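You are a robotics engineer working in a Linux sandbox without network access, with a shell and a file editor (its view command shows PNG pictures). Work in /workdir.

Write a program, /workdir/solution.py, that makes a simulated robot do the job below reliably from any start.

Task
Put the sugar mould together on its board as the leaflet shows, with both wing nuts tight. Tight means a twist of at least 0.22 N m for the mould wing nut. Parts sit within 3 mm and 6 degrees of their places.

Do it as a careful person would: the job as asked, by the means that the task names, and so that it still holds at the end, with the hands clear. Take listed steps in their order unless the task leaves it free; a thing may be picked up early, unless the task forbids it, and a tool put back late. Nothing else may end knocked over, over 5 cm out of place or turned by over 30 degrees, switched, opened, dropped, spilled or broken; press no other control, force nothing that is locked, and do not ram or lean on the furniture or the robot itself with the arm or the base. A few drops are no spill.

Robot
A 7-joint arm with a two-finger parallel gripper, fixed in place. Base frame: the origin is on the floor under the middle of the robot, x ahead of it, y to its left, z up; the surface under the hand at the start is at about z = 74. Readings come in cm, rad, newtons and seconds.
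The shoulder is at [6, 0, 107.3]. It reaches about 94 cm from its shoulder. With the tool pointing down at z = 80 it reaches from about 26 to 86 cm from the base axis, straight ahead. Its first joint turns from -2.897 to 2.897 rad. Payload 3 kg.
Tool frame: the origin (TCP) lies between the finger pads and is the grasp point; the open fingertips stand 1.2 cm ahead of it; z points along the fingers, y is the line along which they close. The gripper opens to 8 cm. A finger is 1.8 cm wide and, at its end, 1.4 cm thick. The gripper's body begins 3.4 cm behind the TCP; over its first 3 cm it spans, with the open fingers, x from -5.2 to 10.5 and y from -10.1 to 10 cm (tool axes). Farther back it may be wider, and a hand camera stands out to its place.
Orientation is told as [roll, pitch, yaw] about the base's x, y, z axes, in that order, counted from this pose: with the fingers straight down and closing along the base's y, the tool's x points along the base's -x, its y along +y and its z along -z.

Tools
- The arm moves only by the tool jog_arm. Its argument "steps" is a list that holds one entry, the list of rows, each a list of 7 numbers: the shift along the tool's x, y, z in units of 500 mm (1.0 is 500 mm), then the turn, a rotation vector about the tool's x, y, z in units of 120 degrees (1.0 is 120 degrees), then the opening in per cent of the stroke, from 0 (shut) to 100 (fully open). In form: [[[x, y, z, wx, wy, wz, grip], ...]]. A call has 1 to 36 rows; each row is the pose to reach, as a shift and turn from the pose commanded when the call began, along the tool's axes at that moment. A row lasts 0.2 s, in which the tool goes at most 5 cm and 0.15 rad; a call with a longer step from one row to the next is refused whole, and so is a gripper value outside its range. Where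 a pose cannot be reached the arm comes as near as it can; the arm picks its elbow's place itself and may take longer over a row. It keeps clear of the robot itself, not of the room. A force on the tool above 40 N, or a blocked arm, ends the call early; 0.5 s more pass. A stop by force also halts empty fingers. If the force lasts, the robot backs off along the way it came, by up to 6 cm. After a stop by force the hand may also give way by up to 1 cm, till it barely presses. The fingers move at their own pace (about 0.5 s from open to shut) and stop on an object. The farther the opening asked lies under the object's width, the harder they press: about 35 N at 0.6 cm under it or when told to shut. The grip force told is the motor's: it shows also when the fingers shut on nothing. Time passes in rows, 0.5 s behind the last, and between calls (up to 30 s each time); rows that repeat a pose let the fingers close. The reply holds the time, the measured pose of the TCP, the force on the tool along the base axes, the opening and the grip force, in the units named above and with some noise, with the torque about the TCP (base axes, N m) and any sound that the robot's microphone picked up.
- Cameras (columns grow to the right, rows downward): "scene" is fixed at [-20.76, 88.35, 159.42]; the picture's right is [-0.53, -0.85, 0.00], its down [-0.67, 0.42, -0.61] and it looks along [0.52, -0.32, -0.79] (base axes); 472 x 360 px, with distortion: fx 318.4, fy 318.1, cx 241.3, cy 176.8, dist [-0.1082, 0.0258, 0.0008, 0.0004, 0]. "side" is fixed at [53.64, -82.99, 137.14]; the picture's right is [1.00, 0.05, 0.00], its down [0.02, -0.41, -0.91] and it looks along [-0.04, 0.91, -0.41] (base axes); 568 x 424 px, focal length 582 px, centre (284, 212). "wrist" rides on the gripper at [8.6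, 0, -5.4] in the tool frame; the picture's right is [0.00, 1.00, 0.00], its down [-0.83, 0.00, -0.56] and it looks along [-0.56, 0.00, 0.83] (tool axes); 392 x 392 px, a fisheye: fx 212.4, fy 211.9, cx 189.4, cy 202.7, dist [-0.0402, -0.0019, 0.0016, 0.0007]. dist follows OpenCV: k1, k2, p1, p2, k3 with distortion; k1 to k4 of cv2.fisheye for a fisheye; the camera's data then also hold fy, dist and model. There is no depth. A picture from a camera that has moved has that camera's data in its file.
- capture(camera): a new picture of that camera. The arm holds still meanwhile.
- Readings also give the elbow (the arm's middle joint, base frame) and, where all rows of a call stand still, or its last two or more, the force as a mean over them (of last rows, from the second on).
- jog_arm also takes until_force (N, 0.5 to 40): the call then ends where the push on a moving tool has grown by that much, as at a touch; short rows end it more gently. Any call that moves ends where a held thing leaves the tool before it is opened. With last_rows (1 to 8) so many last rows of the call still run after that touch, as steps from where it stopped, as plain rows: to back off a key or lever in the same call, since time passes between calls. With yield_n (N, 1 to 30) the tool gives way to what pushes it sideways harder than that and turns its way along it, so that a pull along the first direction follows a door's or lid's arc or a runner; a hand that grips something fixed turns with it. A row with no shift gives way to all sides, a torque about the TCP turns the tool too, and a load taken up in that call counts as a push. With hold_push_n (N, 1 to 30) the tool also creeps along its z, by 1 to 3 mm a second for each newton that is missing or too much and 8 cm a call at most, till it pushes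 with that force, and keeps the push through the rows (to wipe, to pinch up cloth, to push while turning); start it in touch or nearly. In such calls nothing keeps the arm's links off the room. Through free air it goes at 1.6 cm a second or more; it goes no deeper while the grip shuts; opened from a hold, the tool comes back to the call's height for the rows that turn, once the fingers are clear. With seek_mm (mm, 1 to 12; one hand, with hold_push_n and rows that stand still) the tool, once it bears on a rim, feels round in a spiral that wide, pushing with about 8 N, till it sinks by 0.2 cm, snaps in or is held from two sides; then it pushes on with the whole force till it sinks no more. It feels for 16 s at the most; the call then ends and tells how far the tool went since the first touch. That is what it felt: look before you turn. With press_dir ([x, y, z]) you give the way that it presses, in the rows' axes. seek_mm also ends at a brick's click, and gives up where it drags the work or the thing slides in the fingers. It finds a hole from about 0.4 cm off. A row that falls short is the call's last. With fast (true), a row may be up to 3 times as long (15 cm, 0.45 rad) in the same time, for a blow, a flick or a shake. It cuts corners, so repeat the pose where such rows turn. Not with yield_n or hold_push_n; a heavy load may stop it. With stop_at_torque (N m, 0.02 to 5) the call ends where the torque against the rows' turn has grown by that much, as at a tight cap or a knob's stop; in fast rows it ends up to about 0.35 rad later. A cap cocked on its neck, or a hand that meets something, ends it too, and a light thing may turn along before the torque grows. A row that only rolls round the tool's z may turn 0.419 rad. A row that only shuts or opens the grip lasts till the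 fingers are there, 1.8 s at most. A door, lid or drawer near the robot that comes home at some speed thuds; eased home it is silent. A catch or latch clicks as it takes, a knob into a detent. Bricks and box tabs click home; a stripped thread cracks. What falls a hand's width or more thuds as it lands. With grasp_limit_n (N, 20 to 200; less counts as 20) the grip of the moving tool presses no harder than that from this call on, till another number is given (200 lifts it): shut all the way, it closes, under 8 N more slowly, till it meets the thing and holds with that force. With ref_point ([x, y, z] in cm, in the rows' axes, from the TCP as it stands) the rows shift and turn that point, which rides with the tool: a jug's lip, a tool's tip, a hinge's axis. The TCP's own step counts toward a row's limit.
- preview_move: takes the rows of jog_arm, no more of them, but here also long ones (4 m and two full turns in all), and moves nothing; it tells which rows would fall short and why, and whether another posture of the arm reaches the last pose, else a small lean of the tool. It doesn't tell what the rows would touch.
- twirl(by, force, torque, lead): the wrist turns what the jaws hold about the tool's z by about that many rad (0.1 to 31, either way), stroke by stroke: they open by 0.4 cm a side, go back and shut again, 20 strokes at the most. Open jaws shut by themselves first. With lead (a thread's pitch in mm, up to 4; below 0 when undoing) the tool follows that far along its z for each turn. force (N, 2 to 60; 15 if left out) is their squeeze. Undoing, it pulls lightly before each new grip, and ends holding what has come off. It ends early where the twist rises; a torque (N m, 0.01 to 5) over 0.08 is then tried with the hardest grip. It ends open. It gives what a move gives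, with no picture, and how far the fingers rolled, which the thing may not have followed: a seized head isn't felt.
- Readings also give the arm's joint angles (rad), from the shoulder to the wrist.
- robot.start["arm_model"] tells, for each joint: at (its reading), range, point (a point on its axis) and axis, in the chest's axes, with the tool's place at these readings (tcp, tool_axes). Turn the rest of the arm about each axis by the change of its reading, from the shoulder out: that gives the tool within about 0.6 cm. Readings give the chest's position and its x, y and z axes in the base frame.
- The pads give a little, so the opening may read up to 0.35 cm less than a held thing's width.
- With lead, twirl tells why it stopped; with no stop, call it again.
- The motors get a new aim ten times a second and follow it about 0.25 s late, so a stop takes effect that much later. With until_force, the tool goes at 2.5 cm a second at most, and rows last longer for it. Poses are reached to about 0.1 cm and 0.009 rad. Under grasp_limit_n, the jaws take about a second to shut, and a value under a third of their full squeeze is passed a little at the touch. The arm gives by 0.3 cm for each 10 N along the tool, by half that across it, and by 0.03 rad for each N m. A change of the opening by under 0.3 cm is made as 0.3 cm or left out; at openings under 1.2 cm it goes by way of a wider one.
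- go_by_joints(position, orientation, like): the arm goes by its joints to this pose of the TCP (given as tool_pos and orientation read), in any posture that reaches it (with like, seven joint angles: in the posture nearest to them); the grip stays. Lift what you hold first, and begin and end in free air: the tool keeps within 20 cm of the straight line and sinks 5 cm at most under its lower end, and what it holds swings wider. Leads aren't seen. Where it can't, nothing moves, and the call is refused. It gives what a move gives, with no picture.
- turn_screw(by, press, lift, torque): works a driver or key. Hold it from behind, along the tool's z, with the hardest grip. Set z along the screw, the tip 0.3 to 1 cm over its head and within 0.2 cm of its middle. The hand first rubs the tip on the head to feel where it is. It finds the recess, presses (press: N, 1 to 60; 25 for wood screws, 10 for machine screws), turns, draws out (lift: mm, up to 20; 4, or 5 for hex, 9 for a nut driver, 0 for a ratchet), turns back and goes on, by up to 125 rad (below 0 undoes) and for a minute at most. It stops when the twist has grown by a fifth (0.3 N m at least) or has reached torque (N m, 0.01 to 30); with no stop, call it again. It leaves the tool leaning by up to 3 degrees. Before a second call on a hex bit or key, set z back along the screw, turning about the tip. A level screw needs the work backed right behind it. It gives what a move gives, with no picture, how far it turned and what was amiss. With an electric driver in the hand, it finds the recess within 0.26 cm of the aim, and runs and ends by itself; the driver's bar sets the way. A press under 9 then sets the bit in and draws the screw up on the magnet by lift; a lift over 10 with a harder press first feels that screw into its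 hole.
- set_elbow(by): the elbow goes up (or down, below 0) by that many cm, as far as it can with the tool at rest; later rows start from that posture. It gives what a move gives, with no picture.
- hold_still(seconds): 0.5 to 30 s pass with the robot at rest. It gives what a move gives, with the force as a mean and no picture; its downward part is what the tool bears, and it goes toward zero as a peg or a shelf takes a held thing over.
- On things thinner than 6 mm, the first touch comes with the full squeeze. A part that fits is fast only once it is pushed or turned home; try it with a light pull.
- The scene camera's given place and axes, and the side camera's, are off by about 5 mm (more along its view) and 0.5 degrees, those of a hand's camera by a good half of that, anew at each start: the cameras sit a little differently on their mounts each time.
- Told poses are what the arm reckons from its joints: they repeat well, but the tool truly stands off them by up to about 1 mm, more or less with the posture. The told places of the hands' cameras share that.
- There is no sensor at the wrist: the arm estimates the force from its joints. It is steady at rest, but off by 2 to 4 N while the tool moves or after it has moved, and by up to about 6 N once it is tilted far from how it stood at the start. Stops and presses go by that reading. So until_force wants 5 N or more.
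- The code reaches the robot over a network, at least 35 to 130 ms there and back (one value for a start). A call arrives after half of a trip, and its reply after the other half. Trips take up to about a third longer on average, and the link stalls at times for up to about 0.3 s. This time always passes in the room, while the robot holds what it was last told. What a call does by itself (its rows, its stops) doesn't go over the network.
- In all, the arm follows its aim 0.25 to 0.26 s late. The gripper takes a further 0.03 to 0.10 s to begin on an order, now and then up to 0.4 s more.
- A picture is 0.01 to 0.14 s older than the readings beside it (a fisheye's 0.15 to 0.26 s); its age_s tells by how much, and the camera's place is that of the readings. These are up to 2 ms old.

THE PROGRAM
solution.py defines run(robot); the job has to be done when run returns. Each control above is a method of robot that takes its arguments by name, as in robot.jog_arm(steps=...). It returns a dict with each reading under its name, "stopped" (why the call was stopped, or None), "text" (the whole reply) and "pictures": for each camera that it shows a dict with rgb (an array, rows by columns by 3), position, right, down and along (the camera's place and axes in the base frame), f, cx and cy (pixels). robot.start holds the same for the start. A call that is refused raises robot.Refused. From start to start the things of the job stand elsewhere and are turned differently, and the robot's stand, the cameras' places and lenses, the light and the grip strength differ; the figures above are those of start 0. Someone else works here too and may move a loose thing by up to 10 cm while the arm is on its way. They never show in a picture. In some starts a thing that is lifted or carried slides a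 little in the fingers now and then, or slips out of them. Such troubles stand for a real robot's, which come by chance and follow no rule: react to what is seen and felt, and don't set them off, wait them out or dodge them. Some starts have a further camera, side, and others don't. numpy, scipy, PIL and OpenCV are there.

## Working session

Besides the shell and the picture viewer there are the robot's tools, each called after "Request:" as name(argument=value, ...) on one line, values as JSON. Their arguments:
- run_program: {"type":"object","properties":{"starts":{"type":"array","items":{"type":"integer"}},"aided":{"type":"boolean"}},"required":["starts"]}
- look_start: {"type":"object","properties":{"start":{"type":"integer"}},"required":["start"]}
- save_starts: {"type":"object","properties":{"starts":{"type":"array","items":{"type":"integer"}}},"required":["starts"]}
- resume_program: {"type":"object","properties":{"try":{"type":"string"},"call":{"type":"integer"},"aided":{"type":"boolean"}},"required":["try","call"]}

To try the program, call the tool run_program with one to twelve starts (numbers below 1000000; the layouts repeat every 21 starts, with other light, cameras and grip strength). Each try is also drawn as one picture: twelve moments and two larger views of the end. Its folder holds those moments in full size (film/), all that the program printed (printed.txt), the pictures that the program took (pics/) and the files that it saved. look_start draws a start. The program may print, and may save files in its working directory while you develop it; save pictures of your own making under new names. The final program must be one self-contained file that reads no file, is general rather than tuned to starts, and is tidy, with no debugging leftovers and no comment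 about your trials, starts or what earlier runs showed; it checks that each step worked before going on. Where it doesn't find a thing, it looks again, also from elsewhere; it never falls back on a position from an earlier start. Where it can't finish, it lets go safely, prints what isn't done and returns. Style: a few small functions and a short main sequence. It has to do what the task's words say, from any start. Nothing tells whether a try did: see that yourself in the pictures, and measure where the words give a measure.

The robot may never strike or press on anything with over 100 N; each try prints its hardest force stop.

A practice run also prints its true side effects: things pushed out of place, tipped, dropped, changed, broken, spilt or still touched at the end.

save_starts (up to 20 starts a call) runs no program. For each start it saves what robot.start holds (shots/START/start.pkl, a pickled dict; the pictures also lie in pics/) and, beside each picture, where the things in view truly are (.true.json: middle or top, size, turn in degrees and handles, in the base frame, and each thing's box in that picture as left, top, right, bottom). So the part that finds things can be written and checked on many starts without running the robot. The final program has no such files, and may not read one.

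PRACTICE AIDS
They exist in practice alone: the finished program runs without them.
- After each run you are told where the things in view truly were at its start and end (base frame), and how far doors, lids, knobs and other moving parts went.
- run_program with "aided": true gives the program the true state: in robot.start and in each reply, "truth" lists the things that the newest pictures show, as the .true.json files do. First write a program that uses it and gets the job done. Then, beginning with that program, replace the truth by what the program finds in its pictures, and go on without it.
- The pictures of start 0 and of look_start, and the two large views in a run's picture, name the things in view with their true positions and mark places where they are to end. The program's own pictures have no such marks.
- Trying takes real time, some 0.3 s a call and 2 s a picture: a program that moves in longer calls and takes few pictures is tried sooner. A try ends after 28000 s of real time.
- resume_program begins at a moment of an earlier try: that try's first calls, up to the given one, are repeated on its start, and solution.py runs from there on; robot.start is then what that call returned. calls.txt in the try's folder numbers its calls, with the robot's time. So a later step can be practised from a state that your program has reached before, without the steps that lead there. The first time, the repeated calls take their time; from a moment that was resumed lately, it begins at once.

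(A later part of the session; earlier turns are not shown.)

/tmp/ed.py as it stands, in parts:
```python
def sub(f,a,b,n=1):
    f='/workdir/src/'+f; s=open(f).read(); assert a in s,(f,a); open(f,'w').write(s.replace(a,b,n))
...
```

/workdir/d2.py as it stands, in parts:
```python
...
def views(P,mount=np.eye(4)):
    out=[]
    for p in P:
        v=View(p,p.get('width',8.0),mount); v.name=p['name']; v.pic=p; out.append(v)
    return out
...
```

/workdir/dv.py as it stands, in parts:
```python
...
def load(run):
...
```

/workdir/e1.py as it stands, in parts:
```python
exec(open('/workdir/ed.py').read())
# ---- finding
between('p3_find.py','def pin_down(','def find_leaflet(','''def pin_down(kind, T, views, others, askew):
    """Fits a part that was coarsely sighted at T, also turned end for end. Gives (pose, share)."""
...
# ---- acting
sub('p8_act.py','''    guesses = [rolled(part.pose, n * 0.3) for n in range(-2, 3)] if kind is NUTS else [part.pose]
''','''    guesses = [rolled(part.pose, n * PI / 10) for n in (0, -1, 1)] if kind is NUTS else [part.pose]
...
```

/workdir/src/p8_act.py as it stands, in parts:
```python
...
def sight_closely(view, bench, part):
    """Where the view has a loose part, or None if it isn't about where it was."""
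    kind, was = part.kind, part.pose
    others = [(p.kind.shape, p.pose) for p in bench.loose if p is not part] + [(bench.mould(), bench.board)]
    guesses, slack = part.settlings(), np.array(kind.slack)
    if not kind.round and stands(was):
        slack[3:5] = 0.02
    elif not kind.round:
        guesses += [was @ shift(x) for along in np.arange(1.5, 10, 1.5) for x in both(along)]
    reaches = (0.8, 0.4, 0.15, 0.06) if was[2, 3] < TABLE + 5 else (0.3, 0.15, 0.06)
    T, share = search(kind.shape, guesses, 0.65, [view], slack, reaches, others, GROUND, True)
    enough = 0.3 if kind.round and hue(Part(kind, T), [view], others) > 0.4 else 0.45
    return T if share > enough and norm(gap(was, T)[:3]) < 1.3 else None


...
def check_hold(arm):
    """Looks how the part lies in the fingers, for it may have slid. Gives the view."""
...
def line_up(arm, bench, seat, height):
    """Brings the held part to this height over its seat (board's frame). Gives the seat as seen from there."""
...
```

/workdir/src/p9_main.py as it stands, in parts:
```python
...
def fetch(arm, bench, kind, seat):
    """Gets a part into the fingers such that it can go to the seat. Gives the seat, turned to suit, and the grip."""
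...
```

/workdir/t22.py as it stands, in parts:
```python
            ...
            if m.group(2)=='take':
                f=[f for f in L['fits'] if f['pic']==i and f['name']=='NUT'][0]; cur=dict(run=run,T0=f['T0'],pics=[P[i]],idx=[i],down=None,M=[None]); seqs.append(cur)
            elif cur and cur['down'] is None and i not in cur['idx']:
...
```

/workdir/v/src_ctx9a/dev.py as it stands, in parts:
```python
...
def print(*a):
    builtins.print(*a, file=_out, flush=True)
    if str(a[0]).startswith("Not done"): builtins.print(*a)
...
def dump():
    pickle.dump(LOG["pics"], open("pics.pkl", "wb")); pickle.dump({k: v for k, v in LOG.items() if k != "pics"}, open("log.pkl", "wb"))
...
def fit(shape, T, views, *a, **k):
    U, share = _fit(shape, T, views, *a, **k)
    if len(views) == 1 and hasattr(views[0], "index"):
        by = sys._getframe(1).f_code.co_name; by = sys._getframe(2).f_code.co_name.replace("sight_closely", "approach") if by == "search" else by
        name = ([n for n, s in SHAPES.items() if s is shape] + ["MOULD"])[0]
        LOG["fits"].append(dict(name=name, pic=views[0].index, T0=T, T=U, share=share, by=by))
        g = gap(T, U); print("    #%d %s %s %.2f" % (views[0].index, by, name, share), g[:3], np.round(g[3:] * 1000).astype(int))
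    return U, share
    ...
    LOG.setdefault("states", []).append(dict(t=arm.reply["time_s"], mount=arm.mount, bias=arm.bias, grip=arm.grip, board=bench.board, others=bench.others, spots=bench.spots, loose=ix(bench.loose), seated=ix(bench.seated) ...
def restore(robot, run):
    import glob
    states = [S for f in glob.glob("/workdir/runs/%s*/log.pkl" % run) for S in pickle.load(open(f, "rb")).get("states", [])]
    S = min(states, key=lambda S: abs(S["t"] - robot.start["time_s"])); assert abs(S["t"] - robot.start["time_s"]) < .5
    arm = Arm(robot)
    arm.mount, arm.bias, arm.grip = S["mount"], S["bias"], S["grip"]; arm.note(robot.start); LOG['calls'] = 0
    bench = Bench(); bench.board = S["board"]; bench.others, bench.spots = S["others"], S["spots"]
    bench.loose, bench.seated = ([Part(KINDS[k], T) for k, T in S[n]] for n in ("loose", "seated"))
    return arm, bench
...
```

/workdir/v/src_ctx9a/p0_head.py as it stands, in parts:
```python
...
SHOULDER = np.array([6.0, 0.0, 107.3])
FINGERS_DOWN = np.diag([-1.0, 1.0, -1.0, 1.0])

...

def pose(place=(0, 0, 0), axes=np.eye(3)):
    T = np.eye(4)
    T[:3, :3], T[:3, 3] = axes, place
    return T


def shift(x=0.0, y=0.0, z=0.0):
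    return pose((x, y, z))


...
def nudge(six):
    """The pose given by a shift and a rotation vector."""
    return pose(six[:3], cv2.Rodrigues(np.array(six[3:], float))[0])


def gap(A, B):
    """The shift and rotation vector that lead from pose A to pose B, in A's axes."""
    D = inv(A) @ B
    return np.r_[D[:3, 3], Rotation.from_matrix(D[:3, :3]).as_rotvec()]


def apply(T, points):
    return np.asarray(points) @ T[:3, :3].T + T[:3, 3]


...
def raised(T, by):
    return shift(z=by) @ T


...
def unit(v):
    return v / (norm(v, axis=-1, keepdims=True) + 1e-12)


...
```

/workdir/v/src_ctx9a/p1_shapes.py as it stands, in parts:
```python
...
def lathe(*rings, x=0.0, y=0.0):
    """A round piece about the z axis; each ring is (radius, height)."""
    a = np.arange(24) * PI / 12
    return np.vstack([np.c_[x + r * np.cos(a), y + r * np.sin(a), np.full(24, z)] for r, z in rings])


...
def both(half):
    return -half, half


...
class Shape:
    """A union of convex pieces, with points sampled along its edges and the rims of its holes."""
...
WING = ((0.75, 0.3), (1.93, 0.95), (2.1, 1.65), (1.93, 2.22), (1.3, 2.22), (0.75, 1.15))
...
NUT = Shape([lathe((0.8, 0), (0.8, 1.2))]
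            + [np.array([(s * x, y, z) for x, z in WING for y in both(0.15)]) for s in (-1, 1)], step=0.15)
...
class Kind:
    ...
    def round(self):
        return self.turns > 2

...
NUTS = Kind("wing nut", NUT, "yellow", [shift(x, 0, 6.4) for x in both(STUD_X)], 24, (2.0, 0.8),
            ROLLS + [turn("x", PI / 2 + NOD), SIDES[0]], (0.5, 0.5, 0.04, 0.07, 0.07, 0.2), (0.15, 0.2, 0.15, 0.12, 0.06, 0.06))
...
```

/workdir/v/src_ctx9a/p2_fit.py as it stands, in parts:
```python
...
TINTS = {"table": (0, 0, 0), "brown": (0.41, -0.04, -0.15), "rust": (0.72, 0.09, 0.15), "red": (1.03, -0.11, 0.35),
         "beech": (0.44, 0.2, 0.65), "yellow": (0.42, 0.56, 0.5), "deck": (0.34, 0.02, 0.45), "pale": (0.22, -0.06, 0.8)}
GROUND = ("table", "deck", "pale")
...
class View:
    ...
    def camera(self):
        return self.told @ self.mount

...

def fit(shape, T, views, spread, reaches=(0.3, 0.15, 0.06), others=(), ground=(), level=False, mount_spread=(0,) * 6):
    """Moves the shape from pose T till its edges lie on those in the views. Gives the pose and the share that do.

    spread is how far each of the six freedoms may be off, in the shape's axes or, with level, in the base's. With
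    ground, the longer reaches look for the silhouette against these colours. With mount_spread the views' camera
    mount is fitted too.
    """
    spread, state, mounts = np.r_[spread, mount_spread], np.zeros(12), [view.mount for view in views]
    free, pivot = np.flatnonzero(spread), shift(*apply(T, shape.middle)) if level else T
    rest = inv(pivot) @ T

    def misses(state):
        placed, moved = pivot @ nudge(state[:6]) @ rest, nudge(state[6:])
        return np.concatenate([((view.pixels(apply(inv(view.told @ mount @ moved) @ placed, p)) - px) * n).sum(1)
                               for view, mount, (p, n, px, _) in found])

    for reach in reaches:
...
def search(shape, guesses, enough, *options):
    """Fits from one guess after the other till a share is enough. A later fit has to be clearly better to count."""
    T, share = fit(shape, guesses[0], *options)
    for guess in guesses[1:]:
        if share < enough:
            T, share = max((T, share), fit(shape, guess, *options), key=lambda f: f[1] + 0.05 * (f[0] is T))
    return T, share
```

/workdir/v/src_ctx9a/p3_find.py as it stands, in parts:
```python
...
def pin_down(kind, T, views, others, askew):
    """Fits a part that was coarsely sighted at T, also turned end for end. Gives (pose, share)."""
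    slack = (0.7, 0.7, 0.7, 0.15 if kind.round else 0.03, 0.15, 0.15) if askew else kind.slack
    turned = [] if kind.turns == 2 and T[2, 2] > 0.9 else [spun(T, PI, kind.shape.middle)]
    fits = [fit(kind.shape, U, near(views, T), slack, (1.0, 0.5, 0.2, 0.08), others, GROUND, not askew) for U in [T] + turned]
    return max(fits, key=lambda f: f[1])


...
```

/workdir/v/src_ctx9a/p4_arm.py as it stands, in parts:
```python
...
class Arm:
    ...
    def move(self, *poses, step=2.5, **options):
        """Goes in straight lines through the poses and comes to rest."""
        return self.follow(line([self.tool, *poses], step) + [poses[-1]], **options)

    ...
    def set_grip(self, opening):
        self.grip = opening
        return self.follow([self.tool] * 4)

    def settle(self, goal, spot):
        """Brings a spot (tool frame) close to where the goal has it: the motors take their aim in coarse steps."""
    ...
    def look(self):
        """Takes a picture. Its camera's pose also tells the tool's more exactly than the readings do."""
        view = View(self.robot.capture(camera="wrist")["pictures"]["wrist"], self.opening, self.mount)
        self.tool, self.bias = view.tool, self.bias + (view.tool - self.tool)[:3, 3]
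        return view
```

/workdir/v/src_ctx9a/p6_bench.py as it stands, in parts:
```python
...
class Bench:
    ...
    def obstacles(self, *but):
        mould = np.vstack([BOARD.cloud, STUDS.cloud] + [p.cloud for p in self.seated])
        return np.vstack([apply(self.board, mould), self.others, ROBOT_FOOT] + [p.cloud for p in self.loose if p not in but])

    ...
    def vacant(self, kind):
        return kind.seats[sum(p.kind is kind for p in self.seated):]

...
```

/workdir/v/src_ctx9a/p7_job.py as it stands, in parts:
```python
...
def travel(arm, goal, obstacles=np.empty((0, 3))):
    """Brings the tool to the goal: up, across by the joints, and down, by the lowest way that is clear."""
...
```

```bash
cd /workdir && sed -i 's/pics=\[P\[i\]\]/pics=[dict(P[i],rgb=P[i]["rgb"].copy())]/; s/cur\[.pics.\].append(P\[i\])/cur["pics"].append(dict(P[i],rgb=P[i]["rgb"].copy()))/' t22.py && python t22.py && cat > t23.py <<'E'
exec(open('d2.py').read())
seqs=pickle.load(open('v/nutseq.pkl','rb'))
for s in seqs:
    H=s['old']; v=views([s['pics'][-1]],s['pics'][-1]['mount'])[0]; los=unit(apply(v.tool@H,(0,0,1))-v.camera[:3,3])
    print(s['run'][-3:],s['idx'][0],len(s['idx']),'los z %.2f'%los[2],'open %.2f'%s['pics'][-1]['width'],'tips',apply(H,(0,0,1.65)).round(2),'axis y %.2f'%H[1,2],'norm y %.2f'%H[1,1],'down %.2f'%s['down'],'STOP' if s['stopped'] else '    ',*[' '.join(a) for a in s['after']])
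E
python t23.py
```

```text
76
t84 113 4 los z -0.89 open 3.95 tips [0.26 0.09 0.52] axis y 0.29 norm y 0.00 down 0.05      nut 0.78 nut 0.64
t84 135 4 los z 0.25 open 3.92 tips [-0.43  0.03  0.09] axis y 0.27 norm y -0.05 down -0.06      nut 0.77 nut 0.66
t85 116 4 los z -0.96 open 3.98 tips [0.54 0.06 0.68] axis y 0.28 norm y 0.00 down -0.16      nut 0.69 nut 0.75
t85 135 4 los z 0.50 open 3.94 tips [-0.45  0.04  0.83] axis y 0.26 norm y 0.03 down 0.03      nut 0.81 nut 0.67
t86 153 4 los z 0.14 open 3.89 tips [-0.46  0.04  1.03] axis y 0.31 norm y 0.04 down 0.21 STOP felt -0.04 nut 0.76
t86 177 4 los z 0.26 open 3.97 tips [-0.5   0.03  0.22] axis y -0.24 norm y -0.02 down -0.02      nut 0.79 nut 0.67
t88 111 4 los z 0.22 open 3.91 tips [-0.5   0.05  0.9 ] axis y 0.27 norm y 0.01 down 0.13      felt -0.02 nut 0.74
t89 123 4 los z 0.17 open 3.92 tips [-0.57  0.04  0.96] axis y 0.29 norm y 0.03 down 0.18 STOP felt 0.06 nut 0.74
t89 144 4 los z 0.34 open 3.94 tips [-0.54  0.01  0.95] axis y -0.23 norm y -0.06 down 0.02      nut 0.73 nut 0.68
t90 141 4 los z 0.24 open 3.96 tips [-0.39  0.04  0.88] axis y 0.26 norm y -0.01 down -0.03      nut 0.81 nut 0.67
t90 161 4 los z -0.97 open 3.96 tips [0.29 0.09 0.8 ] axis y 0.16 norm y 0.01 down -0.14      nut 0.73 nut 0.73
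t91 112 4 los z 0.21 open 3.94 tips [-0.56  0.08  0.92] axis y 0.27 norm y -0.08 down 0.13      felt -0.09 nut 0.68
t91 150 4 los z -0.95 open 3.94 tips [0.5  0.01 0.08] axis y -0.29 norm y 0.04 down 0.12      felt 0.14 nut 0.78
t92 116 4 los z 0.12 open 3.96 tips [-0.62  0.07  0.88] axis y 0.24 norm y 0.00 down 0.15      felt -0.30 nut 0.87
t92 139 4 los z 0.18 open 3.96 tips [-0.54  0.07  0.32] axis y -0.26 norm y -0.03 down 0.03      nut 0.74 nut 0.70
t93 121 4 los z 0.16 open 3.96 tips [-0.64 -0.02  0.71] axis y 0.24 norm y -0.02 down 0.20 STOP felt -0.03 nut 0.81
t93 144 4 los z -0.98 open 4.03 tips [ 0.43 -0.01  0.18] axis y 0.16 norm y -0.03 down -0.12      nut 0.77 nut 0.75
t87 150 5 los z -0.69 open 3.93 tips [0.13 0.02 0.73] axis y -0.23 norm y -0.01 down 0.22 STOP felt 0.13 nut 0.81
t87 175 5 los z 0.19 open 3.93 tips [-0.58  0.04  0.17] axis y -0.31 norm y 0.00 down 0.12      felt -0.09 nut 0.81
100 120 5 los z 0.26 open 3.92 tips [-0.39  0.02  0.93] axis y 0.25 norm y 0.03 down 0.01      nut 0.69 nut 0.71
100 141 4 los z -0.91 open 3.94 tips [ 0.42 -0.03  0.7 ] axis y -0.26 norm y -0.03 down -0.03      nut 0.73 nut 0.68
101 119 5 los z 0.17 open 3.98 tips [-0.54  0.04  0.85] axis y 0.25 norm y -0.01 down 0.16      felt -0.05 nut 0.75
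101 140 5 los z -0.97 open 3.94 tips [0.95 0.1  0.39] axis y -0.11 norm y 0.01 down 0.75 STOP felt 0.13 nut 0.80
103 159 5 los z 0.12 open 3.95 tips [-0.42  0.02  0.81] axis y 0.26 norm y 0.04 down 0.13      felt -0.07 nut 0.69
103 180 3 los z -0.86 open 3.98 tips [ 0.25 -0.02  0.61] axis y -0.26 norm y -0.02 down -0.01      nut 0.84 nut 0.59
t94 143 5 los z -0.89 open 3.94 tips [0.27 0.11 0.6 ] axis y 0.29 norm y 0.00 down 0.15 STOP felt 0.16 nut 0.79
t94 196 4 los z 0.25 open 3.94 tips [-0.5   0.07  0.34] axis y 0.25 norm y -0.01 down 0.03      nut 0.70 nut 0.63
t95 151 3 los z -0.95 open 3.92 tips [ 0.47 -0.    0.7 ] axis y -0.26 norm y 0.01 down -0.04      nut 0.70 nut 0.70
t95 173 5 los z 0.20 open 3.93 tips [-0.57 -0.02  0.31] axis y -0.24 norm y 0.05 down 0.13 STOP felt -0.04 nut 0.78
t96 171 5 los z 0.18 open 3.87 tips [-0.24  0.02  1.  ] axis y 0.36 norm y 0.02 down 0.16 STOP felt -0.04 nut 0.73
t96 195 5 los z 0.22 open 3.94 tips [-0.61  0.05  0.33] axis y 0.27 norm y -0.07 down 0.16 STOP felt -0.07 nut 0.83
t97 129 5 los z 0.27 open 3.97 tips [-0.67  0.02  0.82] axis y 0.24 norm y 0.02 down 0.19 STOP felt -0.13 nut 0.67
t97 150 5 los z 0.16 open 3.96 tips [-0.41 -0.    0.77] axis y 0.26 norm y -0.05 down 0.04      nut 0.74 nut 0.70
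t98 126 5 los z 0.12 open 3.94 tips [-0.48  0.04  0.79] axis y 0.26 norm y 0.05 down 0.16 STOP felt -0.05 nut 0.77
t98 148 5 los z 0.12 open 3.94 tips [-0.5   0.06  0.72] axis y 0.25 norm y -0.04 down -0.02      nut 0.78 nut 0.67
t99 117 5 los z -0.94 open 3.96 tips [0.61 0.04 0.39] axis y 0.31 norm y 0.00 down 0.18 STOP felt 0.22 nut 0.71
t99 138 5 los z -0.81 open 3.93 tips [ 0.09 -0.02  0.33] axis y -0.26 norm y -0.02 down -0.01      nut 0.78 nut 0.70
105 136 5 los z -0.80 open 3.96 tips [0.19 0.08 0.49] axis y 0.29 norm y -0.01 down 0.16      felt 0.17 nut 0.78
105 176 5 los z 0.15 open 3.96 tips [-0.52  0.05  0.21] axis y 0.30 norm y -0.05 down 0.17 STOP felt -0.04 nut 0.74
106 142 5 los z -0.94 open 3.94 tips [0.61 0.08 0.63] axis y 0.30 norm y -0.00 down 0.16 STOP felt 0.18 nut 0.69
106 163 4 los z 0.46 open 3.97 tips [-0.41  0.05  0.77] axis y 0.24 norm y 0.03 down -0.05      nut 0.82 nut 0.65
107 139 3 los z 0.14 open 3.92 tips [-0.56  0.06  1.06] axis y 0.29 norm y 0.01 down 0.14      felt -0.04 nut 0.80
107 177 5 los z 0.19 open 3.96 tips [-0.55  0.07  0.31] axis y -0.25 norm y -0.01 down 0.06      nut 0.81 nut 0.65
108 274 5 los z -0.96 open 3.93 tips [ 0.7  -0.03  0.1 ] axis y -0.28 norm y 0.01 down 0.09      felt 0.06 nut 0.72
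108 298 5 los z 0.28 open 3.93 tips [-0.38  0.01  0.14] axis y 0.27 norm y -0.12 down -0.07 STOP nut 0.76 nut 0.58
109 190 5 los z -0.91 open 3.96 tips [ 0.44 -0.01  0.62] axis y -0.28 norm y -0.02 down 0.05      nut 0.77 nut 0.65
109 213 5 los z -0.95 open 3.93 tips [ 0.61  0.06 -0.04] axis y 0.29 norm y -0.07 down 0.17 STOP felt 0.16 nut 0.75
110 144 5 los z 0.21 open 3.97 tips [-0.66 -0.01  0.92] axis y 0.24 norm y 0.02 down 0.11      felt -0.54 nut 0.73
110 165 4 los z 0.23 open 3.97 tips [-0.62  0.    0.91] axis y -0.25 norm y -0.00 down 0.10 STOP felt -0.12 nut 0.84
111 154 5 los z 0.12 open 3.91 tips [-0.62 -0.    0.96] axis y 0.26 norm y 0.03 down 0.15      felt -0.08 nut 0.83
111 176 5 los z 0.12 open 3.94 tips [-0.5  -0.01  0.85] axis y -0.25 norm y -0.00 down -0.06      nut 0.72 nut 0.72
112 119 3 los z 0.16 open 3.94 tips [-0.47  0.04  0.84] axis y 0.25 norm y -0.00 down 0.12      felt -0.08 nut 0.69
112 142 5 los z 0.18 open 3.96 tips [-0.51  0.08  0.19] axis y -0.25 norm y -0.01 down -0.07      nut 0.84 nut 0.68
113 118 3 los z 0.14 open 3.96 tips [-0.54 -0.02  0.81] axis y 0.22 norm y 0.01 down 0.12      felt -0.12 nut 0.64
113 140 4 los z 0.21 open 3.96 tips [-0.6  -0.01  0.23] axis y -0.27 norm y -0.02 down -0.02 STOP nut 0.79 nut 0.76
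114 138 5 los z 0.15 open 3.93 tips [-0.52  0.04  0.87] axis y 0.28 norm y 0.03 down 0.15 STOP felt -0.04 nut 0.80
114 162 4 los z -0.95 open 4.05 tips [0.39 0.08 0.23] axis y 0.30 norm y 0.09 down 0.11 STOP felt -0.69 nut 0.78
116 121 3 los z 0.17 open 3.96 tips [-0.55  0.04  0.83] axis y 0.25 norm y -0.03 down 0.15      felt -0.04 nut 0.80
116 143 3 los z -0.97 open 3.96 tips [0.55 0.06 0.1 ] axis y 0.24 norm y -0.03 down 0.02      nut 0.78 nut 0.74
117 179 5 los z 0.28 open 3.96 tips [-0.45  0.01  0.87] axis y 0.25 norm y -0.01 down -0.02      nut 0.77 nut 0.63
117 215 5 los z -0.62 open 3.94 tips [-0.06  0.09  0.95] axis y 0.27 norm y 0.03 down 0.01      nut 0.72 nut 0.63
118 168 4 los z 0.13 open 3.91 tips [-0.47  0.03  0.9 ] axis y 0.28 norm y 0.02 down 0.17      felt -0.03 nut 0.69
118 188 4 los z 0.14 open 3.92 tips [-0.36  0.    0.72] axis y 0.27 norm y -0.04 down -0.08      nut 0.76 nut 0.63
119 140 4 los z 0.11 open 3.89 tips [-0.52  0.03  1.1 ] axis y 0.30 norm y 0.03 down 0.15      felt -0.06 nut 0.69
119 160 4 los z 0.27 open 3.92 tips [-0.55  0.04  0.91] axis y 0.28 norm y -0.03 down -0.04      nut 0.82 nut 0.75
120 122 5 los z -0.95 open 3.96 tips [0.49 0.03 0.55] axis y 0.28 norm y -0.02 down -0.05      nut 0.80 nut 0.71
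120 142 5 los z -0.84 open 3.96 tips [0.11 0.   0.53] axis y -0.20 norm y -0.00 down 0.09 STOP felt -0.02 nut 0.71
121 136 5 los z 0.20 open 3.98 tips [-0.67  0.01  0.82] axis y 0.23 norm y -0.00 down 0.14 STOP felt -0.15 nut 0.77
121 158 5 los z -0.96 open 3.95 tips [ 0.4  -0.03  0.68] axis y -0.20 norm y -0.02 down -0.00      nut 0.71 nut 0.59
122 162 5 los z 0.10 open 3.95 tips [-0.66  0.01  0.83] axis y 0.23 norm y 0.04 down 0.12 STOP felt -0.07 nut -0.03
122 184 5 los z -0.95 open 3.87 tips [0.64 0.06 0.64] axis y -0.25 norm y 0.03 down 0.71 STOP felt 0.66 felt 0.79
122 211 5 los z -0.97 open 3.95 tips [0.36 0.02 0.04] axis y 0.23 norm y -0.00 down 0.09      felt 0.11 nut 0.88
123 149 5 los z -0.98 open 3.93 tips [0.72 0.12 0.11] axis y -0.16 norm y -0.01 down 0.34 STOP felt 0.37 felt 0.04
123 175 5 los z -0.97 open 3.96 tips [0.2  0.04 0.14] axis y 0.25 norm y -0.01 down -0.12      nut 0.82
124 146 3 los z -0.91 open 3.94 tips [0.33 0.09 0.68] axis y 0.28 norm y 0.02 down -0.02      nut 0.68 nut 0.69
124 166 5 los z 0.24 open 3.94 tips [-0.6   0.04  0.29] axis y -0.27 norm y -0.06 down 0.10      felt -0.10 nut 0.75
```

```bash
cd /workdir && cat > t24.py <<'E'
exec(open('d2.py').read())
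seqs=pickle.load(open('v/nutseq.pkl','rb'))
PIECES=[lathe((0.8, 0), (0.8, 1.2))]+[np.array([(s * x, y, z) for x, z in WING for y in both(0.15)]) for s in (-1, 1)]
RIM=Shape(PIECES,[(0,0,1.2,0.41)],step=.15)
OTHER=tuple(c for c in TINTS if c not in('yellow','beech'))
def old(shape,view,T,H0,reaches=(0.5, 0.3, 0.3, 0.15, 0.06, 0.04),ground=()):
    scatter = np.random.default_rng(0).normal(0, 1.5, (10, 6))
    guesses = [T] + [T @ nudge(six * NUTS.slide) for six in scatter]
    return search(shape, guesses, 0.55, [view], NUTS.slide, reaches,(),ground)
def evaluate(name,shape,est,show=False,only=None):
    rows=[]; t0=time.time()
    for s in seqs:
        V=views(s['pics'],s['pics'][0]['mount']); los=unit(apply(V[-1].tool@s['old'],(0,0,1))-V[-1].camera[:3,3])
        if only=='top' and los[2]>-.5 or only=='side' and los[2]<-.5: continue
        T,sh=fit(shape,s['T0'],[V[0]],NUTS.slide,(0.2,0.1,0.05)); H=H0=inv(V[0].tool)@T; Hs=[];shs=[]
        for v in V[1:]:
            T,sh=est(shape,v,v.tool@H,H0); H=inv(v.tool)@T; Hs.append(H); shs.append(sh)
        Hs=np.array(Hs); up=Hs[-1][:3,2]; d=Hs[:,:3,3]-Hs[:,:3,3].mean(0); vert=d@up; lat=norm(d-vert[:,None]*up,axis=1)
        tilt=norm(Hs[:,:3,2]-Hs[:,:3,2].mean(0),axis=1); dd=gap(s['old'],Hs[-1])
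        rows.append((lat.max(),abs(vert).max(),tilt.max(),np.mean(shs),abs(abs(H[1,2])-.26),s['down']+dd[2],s['stopped'],norm(dd[:2]))); s[name]=H
        if show: print(s['run'][-3:],s['idx'][0],'%.2f'%los[2],np.round(rows[-1][:6],2),'STOP'*s['stopped'],'moved',dd[:3].round(2),dd[3:].round(2))
    R=np.array(rows); print(name,'n',len(R),'mean',R[:,:5].mean(0),'max',R[:,:5].max(0),'stop height sd %.3f'%R[R[:,6]>0,5].std(),'%.0fs'%(time.time()-t0))
if __name__=='__main__' and sys.argv[0]=='t24.py':
    evaluate('old',NUT,old,only='top')
    evaluate('rim',RIM,old,only='top')
    evaluate('rim+ground',RIM,lambda *a:old(*a,reaches=(0.5,0.4,0.36,0.15,0.06,0.04),ground=OTHER),only='top',show=True)
E
python t24.py
```

```text
old n 29 mean [0.038 0.057 0.019 0.586 0.035] max [0.138 0.31  0.065 0.683 0.148] stop height sd 0.230 15s
rim n 29 mean [0.041 0.058 0.018 0.6   0.033] max [0.097 0.168 0.054 0.697 0.062] stop height sd 0.173 13s
t84 113 -0.89 [ 0.01  0.    0.01  0.61  0.03 -0.06]  moved [-0.   -0.03 -0.11] [ 0.01 -0.   -0.  ]
t85 116 -0.97 [ 0.08  0.14  0.02  0.53  0.06 -0.19]  moved [-0.09 -0.01 -0.03] [-0.    0.03  0.  ]
t90 161 -0.97 [ 0.01  0.03  0.    0.47  0.02 -0.11]  moved [0.01 0.02 0.03] [ 0. -0.  0.]
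t91 150 -0.95 [0.02 0.03 0.01 0.63 0.03 0.13]  moved [-0.04  0.    0.01] [ 0.  0. -0.]
t93 144 -0.98 [ 0.1   0.05  0.05  0.5   0.06 -0.15]  moved [ 0.07 -0.1  -0.03] [-0.05 -0.04 -0.01]
t87 150 -0.69 [0.03 0.04 0.02 0.68 0.03 0.2 ] STOP moved [ 0.01  0.01 -0.02] [-0.   -0.   -0.01]
100 141 -0.91 [ 0.02  0.04  0.01  0.7   0.01 -0.02]  moved [-0.05  0.    0.01] [-0.    0.02 -0.  ]
101 140 -0.97 [0.05 0.17 0.03 0.53 0.02 0.39] STOP moved [-0.12 -0.05 -0.36] [ 0.    0.13 -0.02]
103 180 -0.86 [ 0.    0.02  0.01  0.64  0.01 -0.  ]  moved [-0.03  0.01  0.01] [ 0.01 -0.    0.01]
t94 143 -0.89 [0.05 0.04 0.03 0.66 0.04 0.13] STOP moved [ 0.02 -0.01 -0.02] [-0.   -0.01  0.  ]
t95 151 -0.95 [0.02 0.02 0.01 0.54 0.04 0.01]  moved [-0.1  -0.07  0.05] [-0.05  0.04 -0.04]
t99 117 -0.94 [0.06 0.07 0.01 0.59 0.07 0.28] STOP moved [0.07 0.09 0.1 ] [ 0.03 -0.02  0.  ]
t99 138 -0.81 [0.03 0.08 0.04 0.65 0.04 0.02]  moved [-0.01  0.02  0.03] [-0.02 -0.04  0.03]
105 136 -0.80 [0.04 0.06 0.01 0.67 0.03 0.13]  moved [ 0.01 -0.02 -0.03] [-0. -0. -0.]
106 142 -0.94 [0.04 0.06 0.02 0.65 0.06 0.12] STOP moved [ 0.05 -0.02 -0.04] [-0.01 -0.02  0.  ]
108 274 -0.96 [0.03 0.06 0.01 0.63 0.04 0.06]  moved [-0.06  0.01 -0.03] [0.   0.02 0.  ]
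109 190 -0.91 [ 0.03  0.05  0.02  0.58  0.03 -0.04]  moved [-0.02 -0.03 -0.09] [0.   0.01 0.  ]
109 213 -0.95 [0.14 0.2  0.04 0.65 0.04 0.29] STOP moved [0.06 0.02 0.12] [ 0.02 -0.01 -0.01]
114 162 -0.95 [0.06 0.13 0.04 0.5  0.02 0.39] STOP moved [-0.07 -0.26  0.28] [-0.23  0.05 -0.11]
116 143 -0.97 [0.01 0.03 0.01 0.56 0.   0.07]  moved [ 0.05 -0.05  0.05] [-0.02 -0.02  0.01]
117 215 -0.62 [0.03 0.03 0.04 0.59 0.07 0.01]  moved [ 0.05 -0.03  0.  ] [-0.08 -0.08  0.04]
120 122 -0.95 [0.08 0.11 0.03 0.54 0.05 0.08]  moved [ 0.11 -0.03  0.13] [-0.01 -0.04  0.03]
120 142 -0.84 [ 0.02  0.03  0.01  0.6   0.01 -0.05] STOP moved [-0.07 -0.02 -0.14] [ 0.07  0.08 -0.02]
121 158 -0.96 [0.02 0.04 0.01 0.59 0.03 0.16]  moved [-0.21 -0.01  0.16] [-0.02  0.09 -0.02]
122 184 -0.95 [0.05 0.04 0.02 0.59 0.06 0.48] STOP moved [-0.03 -0.05 -0.23] [-0.01  0.08 -0.02]
122 211 -0.97 [0.06 0.05 0.03 0.52 0.02 0.39]  moved [ 0.13 -0.19  0.3 ] [-0.07 -0.05 -0.01]
123 149 -0.98 [0.08 0.08 0.04 0.64 0.04 0.45] STOP moved [-0.18 -0.08  0.11] [-0.06  0.15 -0.03]
123 175 -0.97 [0.1  0.1  0.05 0.54 0.04 0.33]  moved [ 0.18 -0.02  0.45] [ 0.08 -0.05  0.09]
124 146 -0.91 [ 0.02  0.01  0.01  0.64  0.03 -0.02]  moved [ 0.05 -0.   -0.  ] [-0.   -0.02 -0.  ]
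rim+ground n 29 mean [0.044 0.064 0.022 0.594 0.036] max [0.142 0.204 0.054 0.696 0.073] stop height sd 0.161 19s
```

```bash
cd /workdir && python - <<'E'
exec(open('/workdir/ed.py').read())
sub('p2_fit.py','ground=(), level=False, mount_spread','ground=(), axes=None, mount_spread')
sub('p2_fit.py',"in the shape's axes or, with level, in the base's. With\n    ground,","in the shape's own axes or in the given ones. With\n    ground,")
sub('p2_fit.py','shift(*apply(T, shape.middle)) if level else T','T if axes is None else pose(apply(T, shape.middle), axes)')
sub('p3_find.py','others, GROUND, not askew) for U in [T] + turned]','others, GROUND, axes) for U in [T] + turned]')
sub('p3_find.py','slack = (0.7, 0.7, 0.7, 0.15 if kind.round else 0.03, 0.15, 0.15) if askew else kind.slack','slack, axes = ((0.7, 0.7, 0.7, 0.15 if kind.round else 0.03, 0.15, 0.15), None) if askew else (kind.slack, LEVEL)')
sub('p8_act.py','others, GROUND, True)','others, GROUND, LEVEL)')
sub('p0_head.py','FINGERS_DOWN = ','LEVEL = np.eye(3)\nFINGERS_DOWN = ')
sub('p0_head.py','axes=np.eye(3))','axes=LEVEL)')
E
grep -n "level=\|, True)" src/p*.py; cat > t25.py <<'E'
exec(open('t24.py').read())
def planar(sp=(0.25,0.02,0.25,0.02,0.15,0.02),reaches=(0.5,0.4,0.36,0.15,0.06,0.04),ground=OTHER,n=6,enough=.55):
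    def est(shape,view,T,H0):
        R=view.tool[:3,:3]; piv=pose(apply(T,shape.middle),R)
        scatter = np.random.default_rng(0).normal(0, 1.5, (n, 6))
        guesses = [T] + [piv@nudge(six*sp*(1,0,1,0,1,0))@inv(piv)@T for six in scatter]
        return search(shape, guesses, enough, [view], sp, reaches,(),ground,R)
    return est
if sys.argv[0]=='t25.py':
    evaluate('planar',RIM,planar(),only='top',show=True)
    evaluate('planar ng',RIM,planar(ground=()),only='top')
    evaluate('planar 1',RIM,planar(n=0),only='top')
    evaluate('old',NUT,old,only='side')
    evaluate('planar',RIM,planar(),only='side')
    evaluate('planar ng',RIM,planar(ground=()),only='side')
E
python t25.py
```

```text
t84 113 -0.89 [0.01 0.03 0.01 0.62 0.02 0.04]  moved [ 0.01  0.   -0.01] [ 0.    0.01 -0.01]
t85 116 -0.96 [0.03 0.09 0.01 0.53 0.   0.28]  moved [0.14 0.23 0.44] [ 0.09  0.01 -0.02]
t90 161 -0.97 [0.02 0.09 0.   0.63 0.03 0.62]  moved [0.28 0.12 0.76] [ 0.   -0.07 -0.  ]
t91 150 -0.95 [0.01 0.04 0.   0.68 0.02 0.65]  moved [-0.17 -0.07  0.53] [ 0.02 -0.04 -0.01]
t93 144 -0.98 [0.03 0.04 0.01 0.56 0.05 0.54]  moved [ 0.15 -0.2   0.66] [-0.08 -0.05 -0.02]
t87 150 -0.69 [0.02 0.04 0.02 0.69 0.02 0.22] STOP moved [-0.   -0.01 -0.  ] [-0.    0.    0.01]
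100 141 -0.91 [0.02 0.05 0.   0.69 0.01 0.09]  moved [-0.08  0.03  0.12] [-0.01  0.01  0.  ]
101 140 -0.97 [0.01 0.1  0.01 0.69 0.03 0.82] STOP moved [-0.14  0.01  0.07] [-0.01  0.12 -0.03]
103 180 -0.86 [0.02 0.04 0.01 0.65 0.01 0.12]  moved [-0.08  0.06  0.13] [ 0.   -0.    0.01]
t94 143 -0.89 [0.06 0.12 0.01 0.66 0.01 0.28] STOP moved [0.02 0.06 0.13] [ 0.02  0.04 -0.02]
t95 151 -0.95 [0.01 0.01 0.   0.61 0.01 0.49]  moved [-0.2   0.09  0.53] [-0.01  0.01  0.  ]
t99 117 -0.94 [0.02 0.05 0.   0.67 0.01 0.6 ] STOP moved [0.1  0.14 0.42] [ 0.01  0.04 -0.02]
t99 138 -0.81 [0.05 0.09 0.03 0.63 0.02 0.02]  moved [-0.02  0.02  0.03] [-0.02 -0.02  0.01]
105 136 -0.80 [0.05 0.07 0.01 0.66 0.03 0.16]  moved [0.01 0.   0.  ] [-0.    0.   -0.01]
106 142 -0.94 [0.04 0.09 0.01 0.69 0.04 0.27] STOP moved [0.06 0.01 0.11] [-0.01  0.   -0.  ]
108 274 -0.96 [0.06 0.16 0.01 0.64 0.03 0.34]  moved [-0.13 -0.02  0.25] [ 0.01  0.01 -0.  ]
109 190 -0.91 [ 0.02  0.05  0.01  0.59  0.01 -0.04]  moved [ 0.   -0.02 -0.09] [ 0.01 -0.01  0.01]
109 213 -0.95 [0.04 0.05 0.02 0.77 0.01 0.62] STOP moved [ 0.1  -0.03  0.45] [0.01 0.04 0.  ]
114 162 -0.95 [0.01 0.02 0.01 0.48 0.02 0.15] STOP moved [-0.05 -0.08  0.04] [-0.08  0.07 -0.05]
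116 143 -0.97 [0.   0.   0.   0.6  0.02 0.56]  moved [ 0.15 -0.1   0.54] [-0.02  0.    0.02]
117 215 -0.62 [ 0.03  0.01  0.05  0.58  0.01 -0.05]  moved [-0.02 -0.07 -0.06] [-0.01 -0.    0.02]
120 122 -0.95 [0.04 0.03 0.04 0.57 0.   0.52]  moved [0.17 0.05 0.57] [-0.01  0.02 -0.02]
120 142 -0.84 [0.13 0.24 0.05 0.57 0.02 0.38] STOP moved [-0.13  0.16  0.29] [-0.01  0.04 -0.01]
121 158 -0.96 [0.05 0.16 0.01 0.6  0.01 0.44]  moved [-0.24  0.04  0.44] [-0.03  0.06 -0.01]
122 184 -0.95 [0.06 0.16 0.03 0.54 0.02 0.4 ] STOP moved [ 0.07 -0.06 -0.31] [ 0.    0.04 -0.01]
122 211 -0.97 [0.02 0.05 0.02 0.61 0.04 0.86]  moved [ 0.17 -0.22  0.77] [-0.07  0.01  0.01]
123 149 -0.98 [0.06 0.15 0.02 0.66 0.01 0.62] STOP moved [-0.15 -0.1   0.28] [-0.07  0.11 -0.03]
123 175 -0.97 [0.12 0.11 0.08 0.61 0.01 0.79]  moved [ 0.25 -0.23  0.91] [-0.09 -0.    0.03]
124 146 -0.91 [0.02 0.04 0.   0.6  0.02 0.05]  moved [0.05 0.02 0.07] [-0. -0. -0.]
planar n 29 mean [0.037 0.076 0.017 0.622 0.018] max [0.134 0.237 0.079 0.769 0.054] stop height sd 0.205 15s
planar ng n 29 mean [0.049 0.105 0.019 0.62  0.016] max [0.166 0.417 0.064 0.781 0.053] stop height sd 0.233 8s
planar 1 n 29 mean [0.042 0.09  0.015 0.585 0.016] max [0.118 0.303 0.053 0.724 0.056] stop height sd 0.215 10s
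old n 47 mean [0.043 0.009 0.013 0.719 0.019] max [0.146 0.038 0.041 0.852 0.102] stop height sd 0.076 7s
planar n 47 mean [0.051 0.01  0.015 0.698 0.016] max [0.32  0.054 0.075 0.804 0.041] stop height sd 0.071 18s
planar ng n 47 mean [0.05  0.009 0.013 0.697 0.016] max [0.389 0.04  0.083 0.802 0.046] stop height sd 0.070 8s
```

```bash
cd /workdir && grep -n "wing nut cost" runs/054_start123/log.txt runs/054_start116/log.txt runs/054_start122/log.txt | cut -c1-170; awk '/wing nut cost/{f=1} f' runs/054_start122/log.txt | grep -v "locate_mould\|check_hold\|approach" | cut -c1-200 | head -40
cat > src/xn.py <<'E'


def run(robot):
    try:
        arm, bench = restore(robot, RESUME)
        seat, grip = fetch(arm, bench, NUTS, bench.vacant(NUTS)[0]); held = arm.held
        travel(arm, bench.board @ raised(seat, 4) @ inv(held.pose), bench.obstacles())
        seen = line_up(arm, bench, seat, 2.0); H = held.pose; home = arm.tool
        builtins.print("H", apply(H, (0, 0, 1.65)), H[:3, 2], arm.opening)
        way = unit(np.cross(arm.tool[:3, 1], (0, 0, 1))); side = np.cross((0, 0, 1), way)
        for a, b in OFFS:
            goal = shift(*a * way + b * side) @ home
            arm.settle(raised(goal, -0.3), H[:3, 3])
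            ok = arm.move(raised(arm.tool, -1.5), step=0.08, until_force=7); d = (arm.tool @ H - seen)[:3, 3]; f = arm.reply["contact_force"]; z = arm.tool[2, 3]
            ok2 = arm.move(raised(arm.tool, 0.9), step=0.08, until_force=7)
            builtins.print(a, b, "down", not ok, "%.2f %.2f %.2f" % (d @ way, d @ side, d[2] - 0.8), f, "pull", not ok2, "%.2f" % (arm.tool[2, 3] - z), arm.reply["contact_force"], arm.opening, str(arm.reply["stopped"])[:18])
            if not ok2: break
            arm.move(raised(arm.tool, home[2, 3] - arm.tool[2, 3])); check_hold(arm); builtins.print("   slid", gap(H, held.pose))
        arm.set_grip(5.6); arm.held = None; arm.look()
    finally: dump()
RESUME = "054_start123"
OFFS = [(0.6, 0), (0.45, 0), (0.35, 0), (0.25, 0), (0.17, 0), (0.1, 0), (0, 0), (-0.1, 0), (-0.2, 0)]
E
sh mk.sh src/dev.py src/xn.py
```

```text
runs/054_start123/log.txt:384:wing nut cost 0.6 t 1138.0 RELAY w 4.1 5.5 [-0.01  0.72  1.69] [-0.04 -0.98  0.17] call 692
runs/054_start123/log.txt:390:wing nut cost 0.3 t 1197.2 direct w 4.1 5.6 [0.05 0.44 1.44] [ 0.16 -0.76 -0.62] call 709
runs/054_start123/log.txt:463:wing nut cost 2.0 t 1359.3 RELAY w 1.45 4.2 [0.1  0.75 0.7 ] [ 0.35 -0.94  0.  ] call 816
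runs/054_start123/log.txt:470:wing nut cost 0.3 t 1421.5 direct w 4.1 5.6 [-0.05  0.44  1.44] [-0.16 -0.76 -0.62] call 833
runs/054_start123/log.txt:531:wing nut cost 0.3 t 1542.9 direct w 4.1 5.6 [-0.05 -0.02  1.85] [ 0.24 -0.07 -0.97] call 930
runs/054_start123/log.txt:538:wing nut cost 0.3 t 1578.0 direct w 4.1 5.6 [-0.05 -0.03  1.85] [ 0.24 -0.07 -0.97] call 934
runs/054_start123/log.txt:545:wing nut cost 0.3 t 1585.4 direct w 4.1 5.6 [-0.05 -0.03  1.85] [ 0.24 -0.07 -0.97] call 938
runs/054_start123/log.txt:565:wing nut cost 0.0 t 1921.4 SLIDE w 0 0 [1.71 0.02 3.35] [-0.06 -0.02 -1.  ] call 1164
runs/054_start123/log.txt:575:wing nut cost 1.2 t 2043.8 SLIDE w 0 0 [ 3.06 -0.16  3.01] [-0.31  0.19 -0.93] call 1223
runs/054_start123/log.txt:582:wing nut cost 1.2 t 2080.6 SLIDE w 0 0 [ 2.89 -0.18  3.19] [-0.25  0.5  -0.83] call 1228
runs/054_start116/log.txt:304:wing nut cost 0.3 t 886.9 direct w 4.1 5.6 [-0.04  0.89  1.81] [ 0.16 -0.76 -0.62] call 562
runs/054_start116/log.txt:364:wing nut cost 1.6 t 1123.2 RELAY w 1.45 4.2 [0.02 0.87 0.7 ] [ 0.18 -0.98  0.  ] call 677
runs/054_start116/log.txt:371:wing nut cost 0.3 t 1181.2 direct w 4.1 5.6 [-0.05  0.44  1.44] [-0.16 -0.76 -0.62] call 694
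runs/054_start122/log.txt:370:wing nut cost 0.3 t 1220.4 direct w 4.1 5.6 [-0.03  0.84  1.77] [ 0.16 -0.76 -0.62] call 725
runs/054_start122/log.txt:473:wing nut cost 0.8 t 1477.3 direct w 4.1 5.6 [0.   0.97 1.65] [ 0.11 -0.9  -0.42] call 852
runs/054_start122/log.txt:513:wing nut cost 0.8 t 1654.4 RELAY w 4.0 5.4 [-0.12  0.38  1.66] [ 0.3  -0.95 -0.02] call 967
runs/054_start122/log.txt:520:wing nut cost 0.3 t 1724.2 direct w 4.1 5.6 [-0.05  0.44  1.44] [-0.16 -0.76 -0.62] call 991
wing nut cost 0.3 t 1220.4 direct w 4.1 5.6 [-0.03  0.84  1.77] [ 0.16 -0.76 -0.62] call 725
    reached [ 0.   -0.03  0.04] [0.2, 0.2, 0.0]
    #162 take NUT 0.67 [-0.02 -0.03  0.04] [ 5 15 21]
    !! t=1258.9 stopped in row 10: the force on the tool changed by as much as was ask [] [0.8, -1.0, -0.6] 3.95
    down 0.12 [ 0.02  0.01  0.12 -8.78  1.84 -9.56]
    !! t=1266.7 stopped in row 2: it sank and bears again, or is held from two sides;  ['the tool went since the first touch: [-0.05, -0.07, -0.2]'] [1.2, 0.4, -0.6] 3.95
    felt -0.07 [  0.07  -0.15  -0.07 -52.62 -10.26 -18.49]
    #168 inspect NUT 0.39 [-0.    0.   -0.09] [0 0 3]
    #168 inspect NUT 0.47 [ 0.    0.   -0.03] [ 0  0 20]
    #168 inspect NUT 0.39 [-0.    0.   -0.09] [0 0 3]
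    nut -0.03 0.47
    #169 inspect NUT 0.35 [ 0.   -0.    0.04] [  0   0 -45]
    #169 inspect NUT 0.35 [ 0.   -0.    0.04] [  0   0 -45]
    #169 inspect NUT 0.40 [-0.    0.   -0.15] [ 0  0 25]
    nut 0.65 0.40
    #170 inspect NUT 0.38 [ 0.   -0.   -0.01] [ 0  0 29]
    #170 inspect NUT 0.43 [-0.   -0.    0.16] [ 0  0 -9]
    #170 inspect NUT 0.40 [ 0.   -0.   -0.18] [ 0  0 41]
    nut 0.58 0.38
    #171 inspect NUT 0.38 [ 0.    0.   -0.01] [ 0  0 -3]
    #171 inspect NUT 0.29 [0.   0.   0.17] [  0   0 -60]
    #171 inspect NUT 0.32 [-0.    0.   -0.09] [ 0  0 36]
    nut 0.51 0.38
    #172 inspect NUT 0.43 [ 0.   -0.    0.02] [ 0  0 56]
    #172 inspect NUT 0.43 [ 0.   -0.    0.12] [ 0  0 18]
    #172 inspect NUT 0.30 [ 0.  -0.  -0.1] [ 0  0 95]
    nut 0.47 0.43
    #173 inspect NUT 0.38 [-0.    0.   -0.01] [ 0  0 40]
    #173 inspect NUT 0.33 [-0.    0.    0.09] [ 0  0 -1]
    #173 inspect NUT 0.32 [-0.    0.   -0.14] [ 0  0 70]
    nut 0.40 0.38
    #174 inspect NUT 0.37 [ 0.    0.   -0.02] [  0   0 -13]
    #174 inspect NUT 0.32 [ 0.   -0.    0.18] [  0   0 -42]
    #174 inspect NUT 0.36 [ 0.    0.   -0.13] [ 0  0 64]
    nut 0.33 0.37
    #175 inspect NUT 0.40 [-0.   -0.   -0.03] [ 0  0 27]
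    #175 inspect NUT 0.37 [0.   0.   0.18] [ 0  0 25]
    #175 inspect NUT 0.28 [ 0.   -0.    0.01] [  0   0 -24]
    nut 0.24 0.40
    #176 inspect NUT 0.41 [0.   0.   0.01] [ 0  0 38]
```

Request:
resume_program(try="054_start123", call=833)

```text
start 123: the program crashed; ended at 1409 s after 0 calls; force stops 0; side effects: none; picture: runs/055_start123/film.png
truly, at the start (base frame, cm): side rail middle [20.2, 63.0, 75.6], turned 35.0 degrees; end block middle [58.5, 36.8, 75.4], turned -45.0 degrees; long comb middle [0.5, 82.0, 75.4], turned 50.0 degrees; red clamp bar middle [14.7, 40.6, 75.0], turned 43.0 degrees; side rail middle [14.1, 68.6, 75.6], turned 46.0 degrees; end block middle [59.3, 30.9, 75.4], turned -40.0 degrees; long comb middle [7.1, 68.4, 75.8], turned 45.0 degrees; red clamp bar middle [31.5, 26.0, 75.0], turned 50.0 degrees; cross slat middle [46.5, 18.9, 75.8], turned -45.0 degrees; cross slat middle [67.9, 5.5, 75.4], turned -32.0 degrees; cross slat middle [52.1, 13.2, 75.8], turned -45.0 degrees; cross slat middle [81.2, 47.6, 75.4], turned -155.0 degrees; cross slat middle [60.0, -3.8, 75.4], turned 65.0 degrees; yellow locking peg middle [72.8, 40.2, 74.7], turned 101.0 degrees; yellow locking peg middle [64.6, 28.6, 74.7], turned 128.0 degrees; yellow locking peg middle [58.5, 22.7, 74.7], turned 121.0 degrees
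truly, at the end (base frame, cm): side rail middle [29.6, 39.1, 77.6], turned -45.0 degrees; end block middle [44.8, 35.3, 77.8], turned 136.0 degrees; long comb middle [37.0, 46.5, 77.8], turned -45.0 degrees; red clamp bar middle [25.7, 54.1, 79.4], turned -45.0 degrees; side rail middle [40.7, 50.4, 77.6], turned 135.0 degrees; end block middle [25.7, 54.2, 77.8], turned -44.0 degrees; long comb middle [33.6, 43.1, 77.8], turned 135.0 degrees; red clamp bar middle [44.7, 35.2, 79.4], turned 135.0 degrees; cross slat middle [38.2, 41.8, 77.8], turned -44.0 degrees; cross slat middle [29.3, 50.7, 77.8], turned -44.0 degrees; cross slat middle [35.3, 44.8, 77.8], turned -44.0 degrees; cross slat middle [41.2, 38.8, 77.8], turned 136.0 degrees; cross slat middle [32.3, 47.7, 77.8], turned 136.0 degrees; yellow locking peg middle [25.1, 43.5, 77.9], turned 89.0 degrees; yellow locking peg middle [45.2, 45.9, 77.9], turned -74.0 degrees; yellow locking peg middle [34.1, 34.6, 77.9], turned 14.0 degrees
Traceback (most recent call last):
  File "solution.py", line 1609, in run
    arm, bench = restore(robot, RESUME)
                 ~~~~~~~^^^^^^^^^^^^^^^
  File "solution.py", line 1588, in restore
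    S = min(states, key=lambda S: abs(S["t"] - robot.start["time_s"])); assert abs(S["t"] - robot.start["time_s"]) < .5
                                                                               ^^^^^^^^^^^^^^^^^^^^^^^^^^^^^^^^^^^^^^^^
AssertionError
```

```bash
cd /workdir; sed -n '828,842p' runs/054_start123/calls.txt; grep -n " 1197.2 s\| 1138.0 s" runs/054_start123/calls.txt; tail -25 solution.py | head -5
```

```text
828 1413.0 s capture
829 1414.1 s jog_arm
830 1415.1 s jog_arm
831 1417.6 s jog_arm
832 1419.2 s jog_arm
833 1421.5 s jog_arm
834 1425.0 s jog_arm
835 1427.2 s go_by_joints
836 1429.2 s go_by_joints
837 1430.6 s jog_arm
838 1430.6 s capture
839 1435.3 s jog_arm
840 1436.9 s jog_arm
841 1437.0 s capture
842 1441.0 s jog_arm
691:691 1138.0 s jog_arm
709:709 1197.2 s jog_arm
        for p in bench.loose:
            if lost and p.kind is lost.kind: print("    stock", p.kind.name, apply(inv(bench.board) @ p.pose, p.kind.shape.middle), "up", p.pose[2, :3])
    else: print("   ", what, *[x * (1, 1, 1, 1e3, 1e3, 1e3) if np.shape(x) == (6,) else "%.2f" % x if np.ndim(x) == 0 else x for x in a])
```

```bash
cd /workdir && python - <<'E'
exec(open('/workdir/ed.py').read())
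sub('dev.py','def restore(robot, run):','def restore(robot, run, at=None):')
sub('dev.py','S = min(states, key=lambda S: abs(S["t"] - robot.start["time_s"])); assert abs(S["t"] - robot.start["time_s"]) < .5','at = at or robot.start["time_s"]; S = min(states, key=lambda S: abs(S["t"] - at)); assert abs(S["t"] - at) < .5')
sub('xn.py','restore(robot, RESUME)','restore(robot, RESUME, 1421.5)')
E
sh mk.sh src/dev.py src/xn.py
```

```text
(no output)
```

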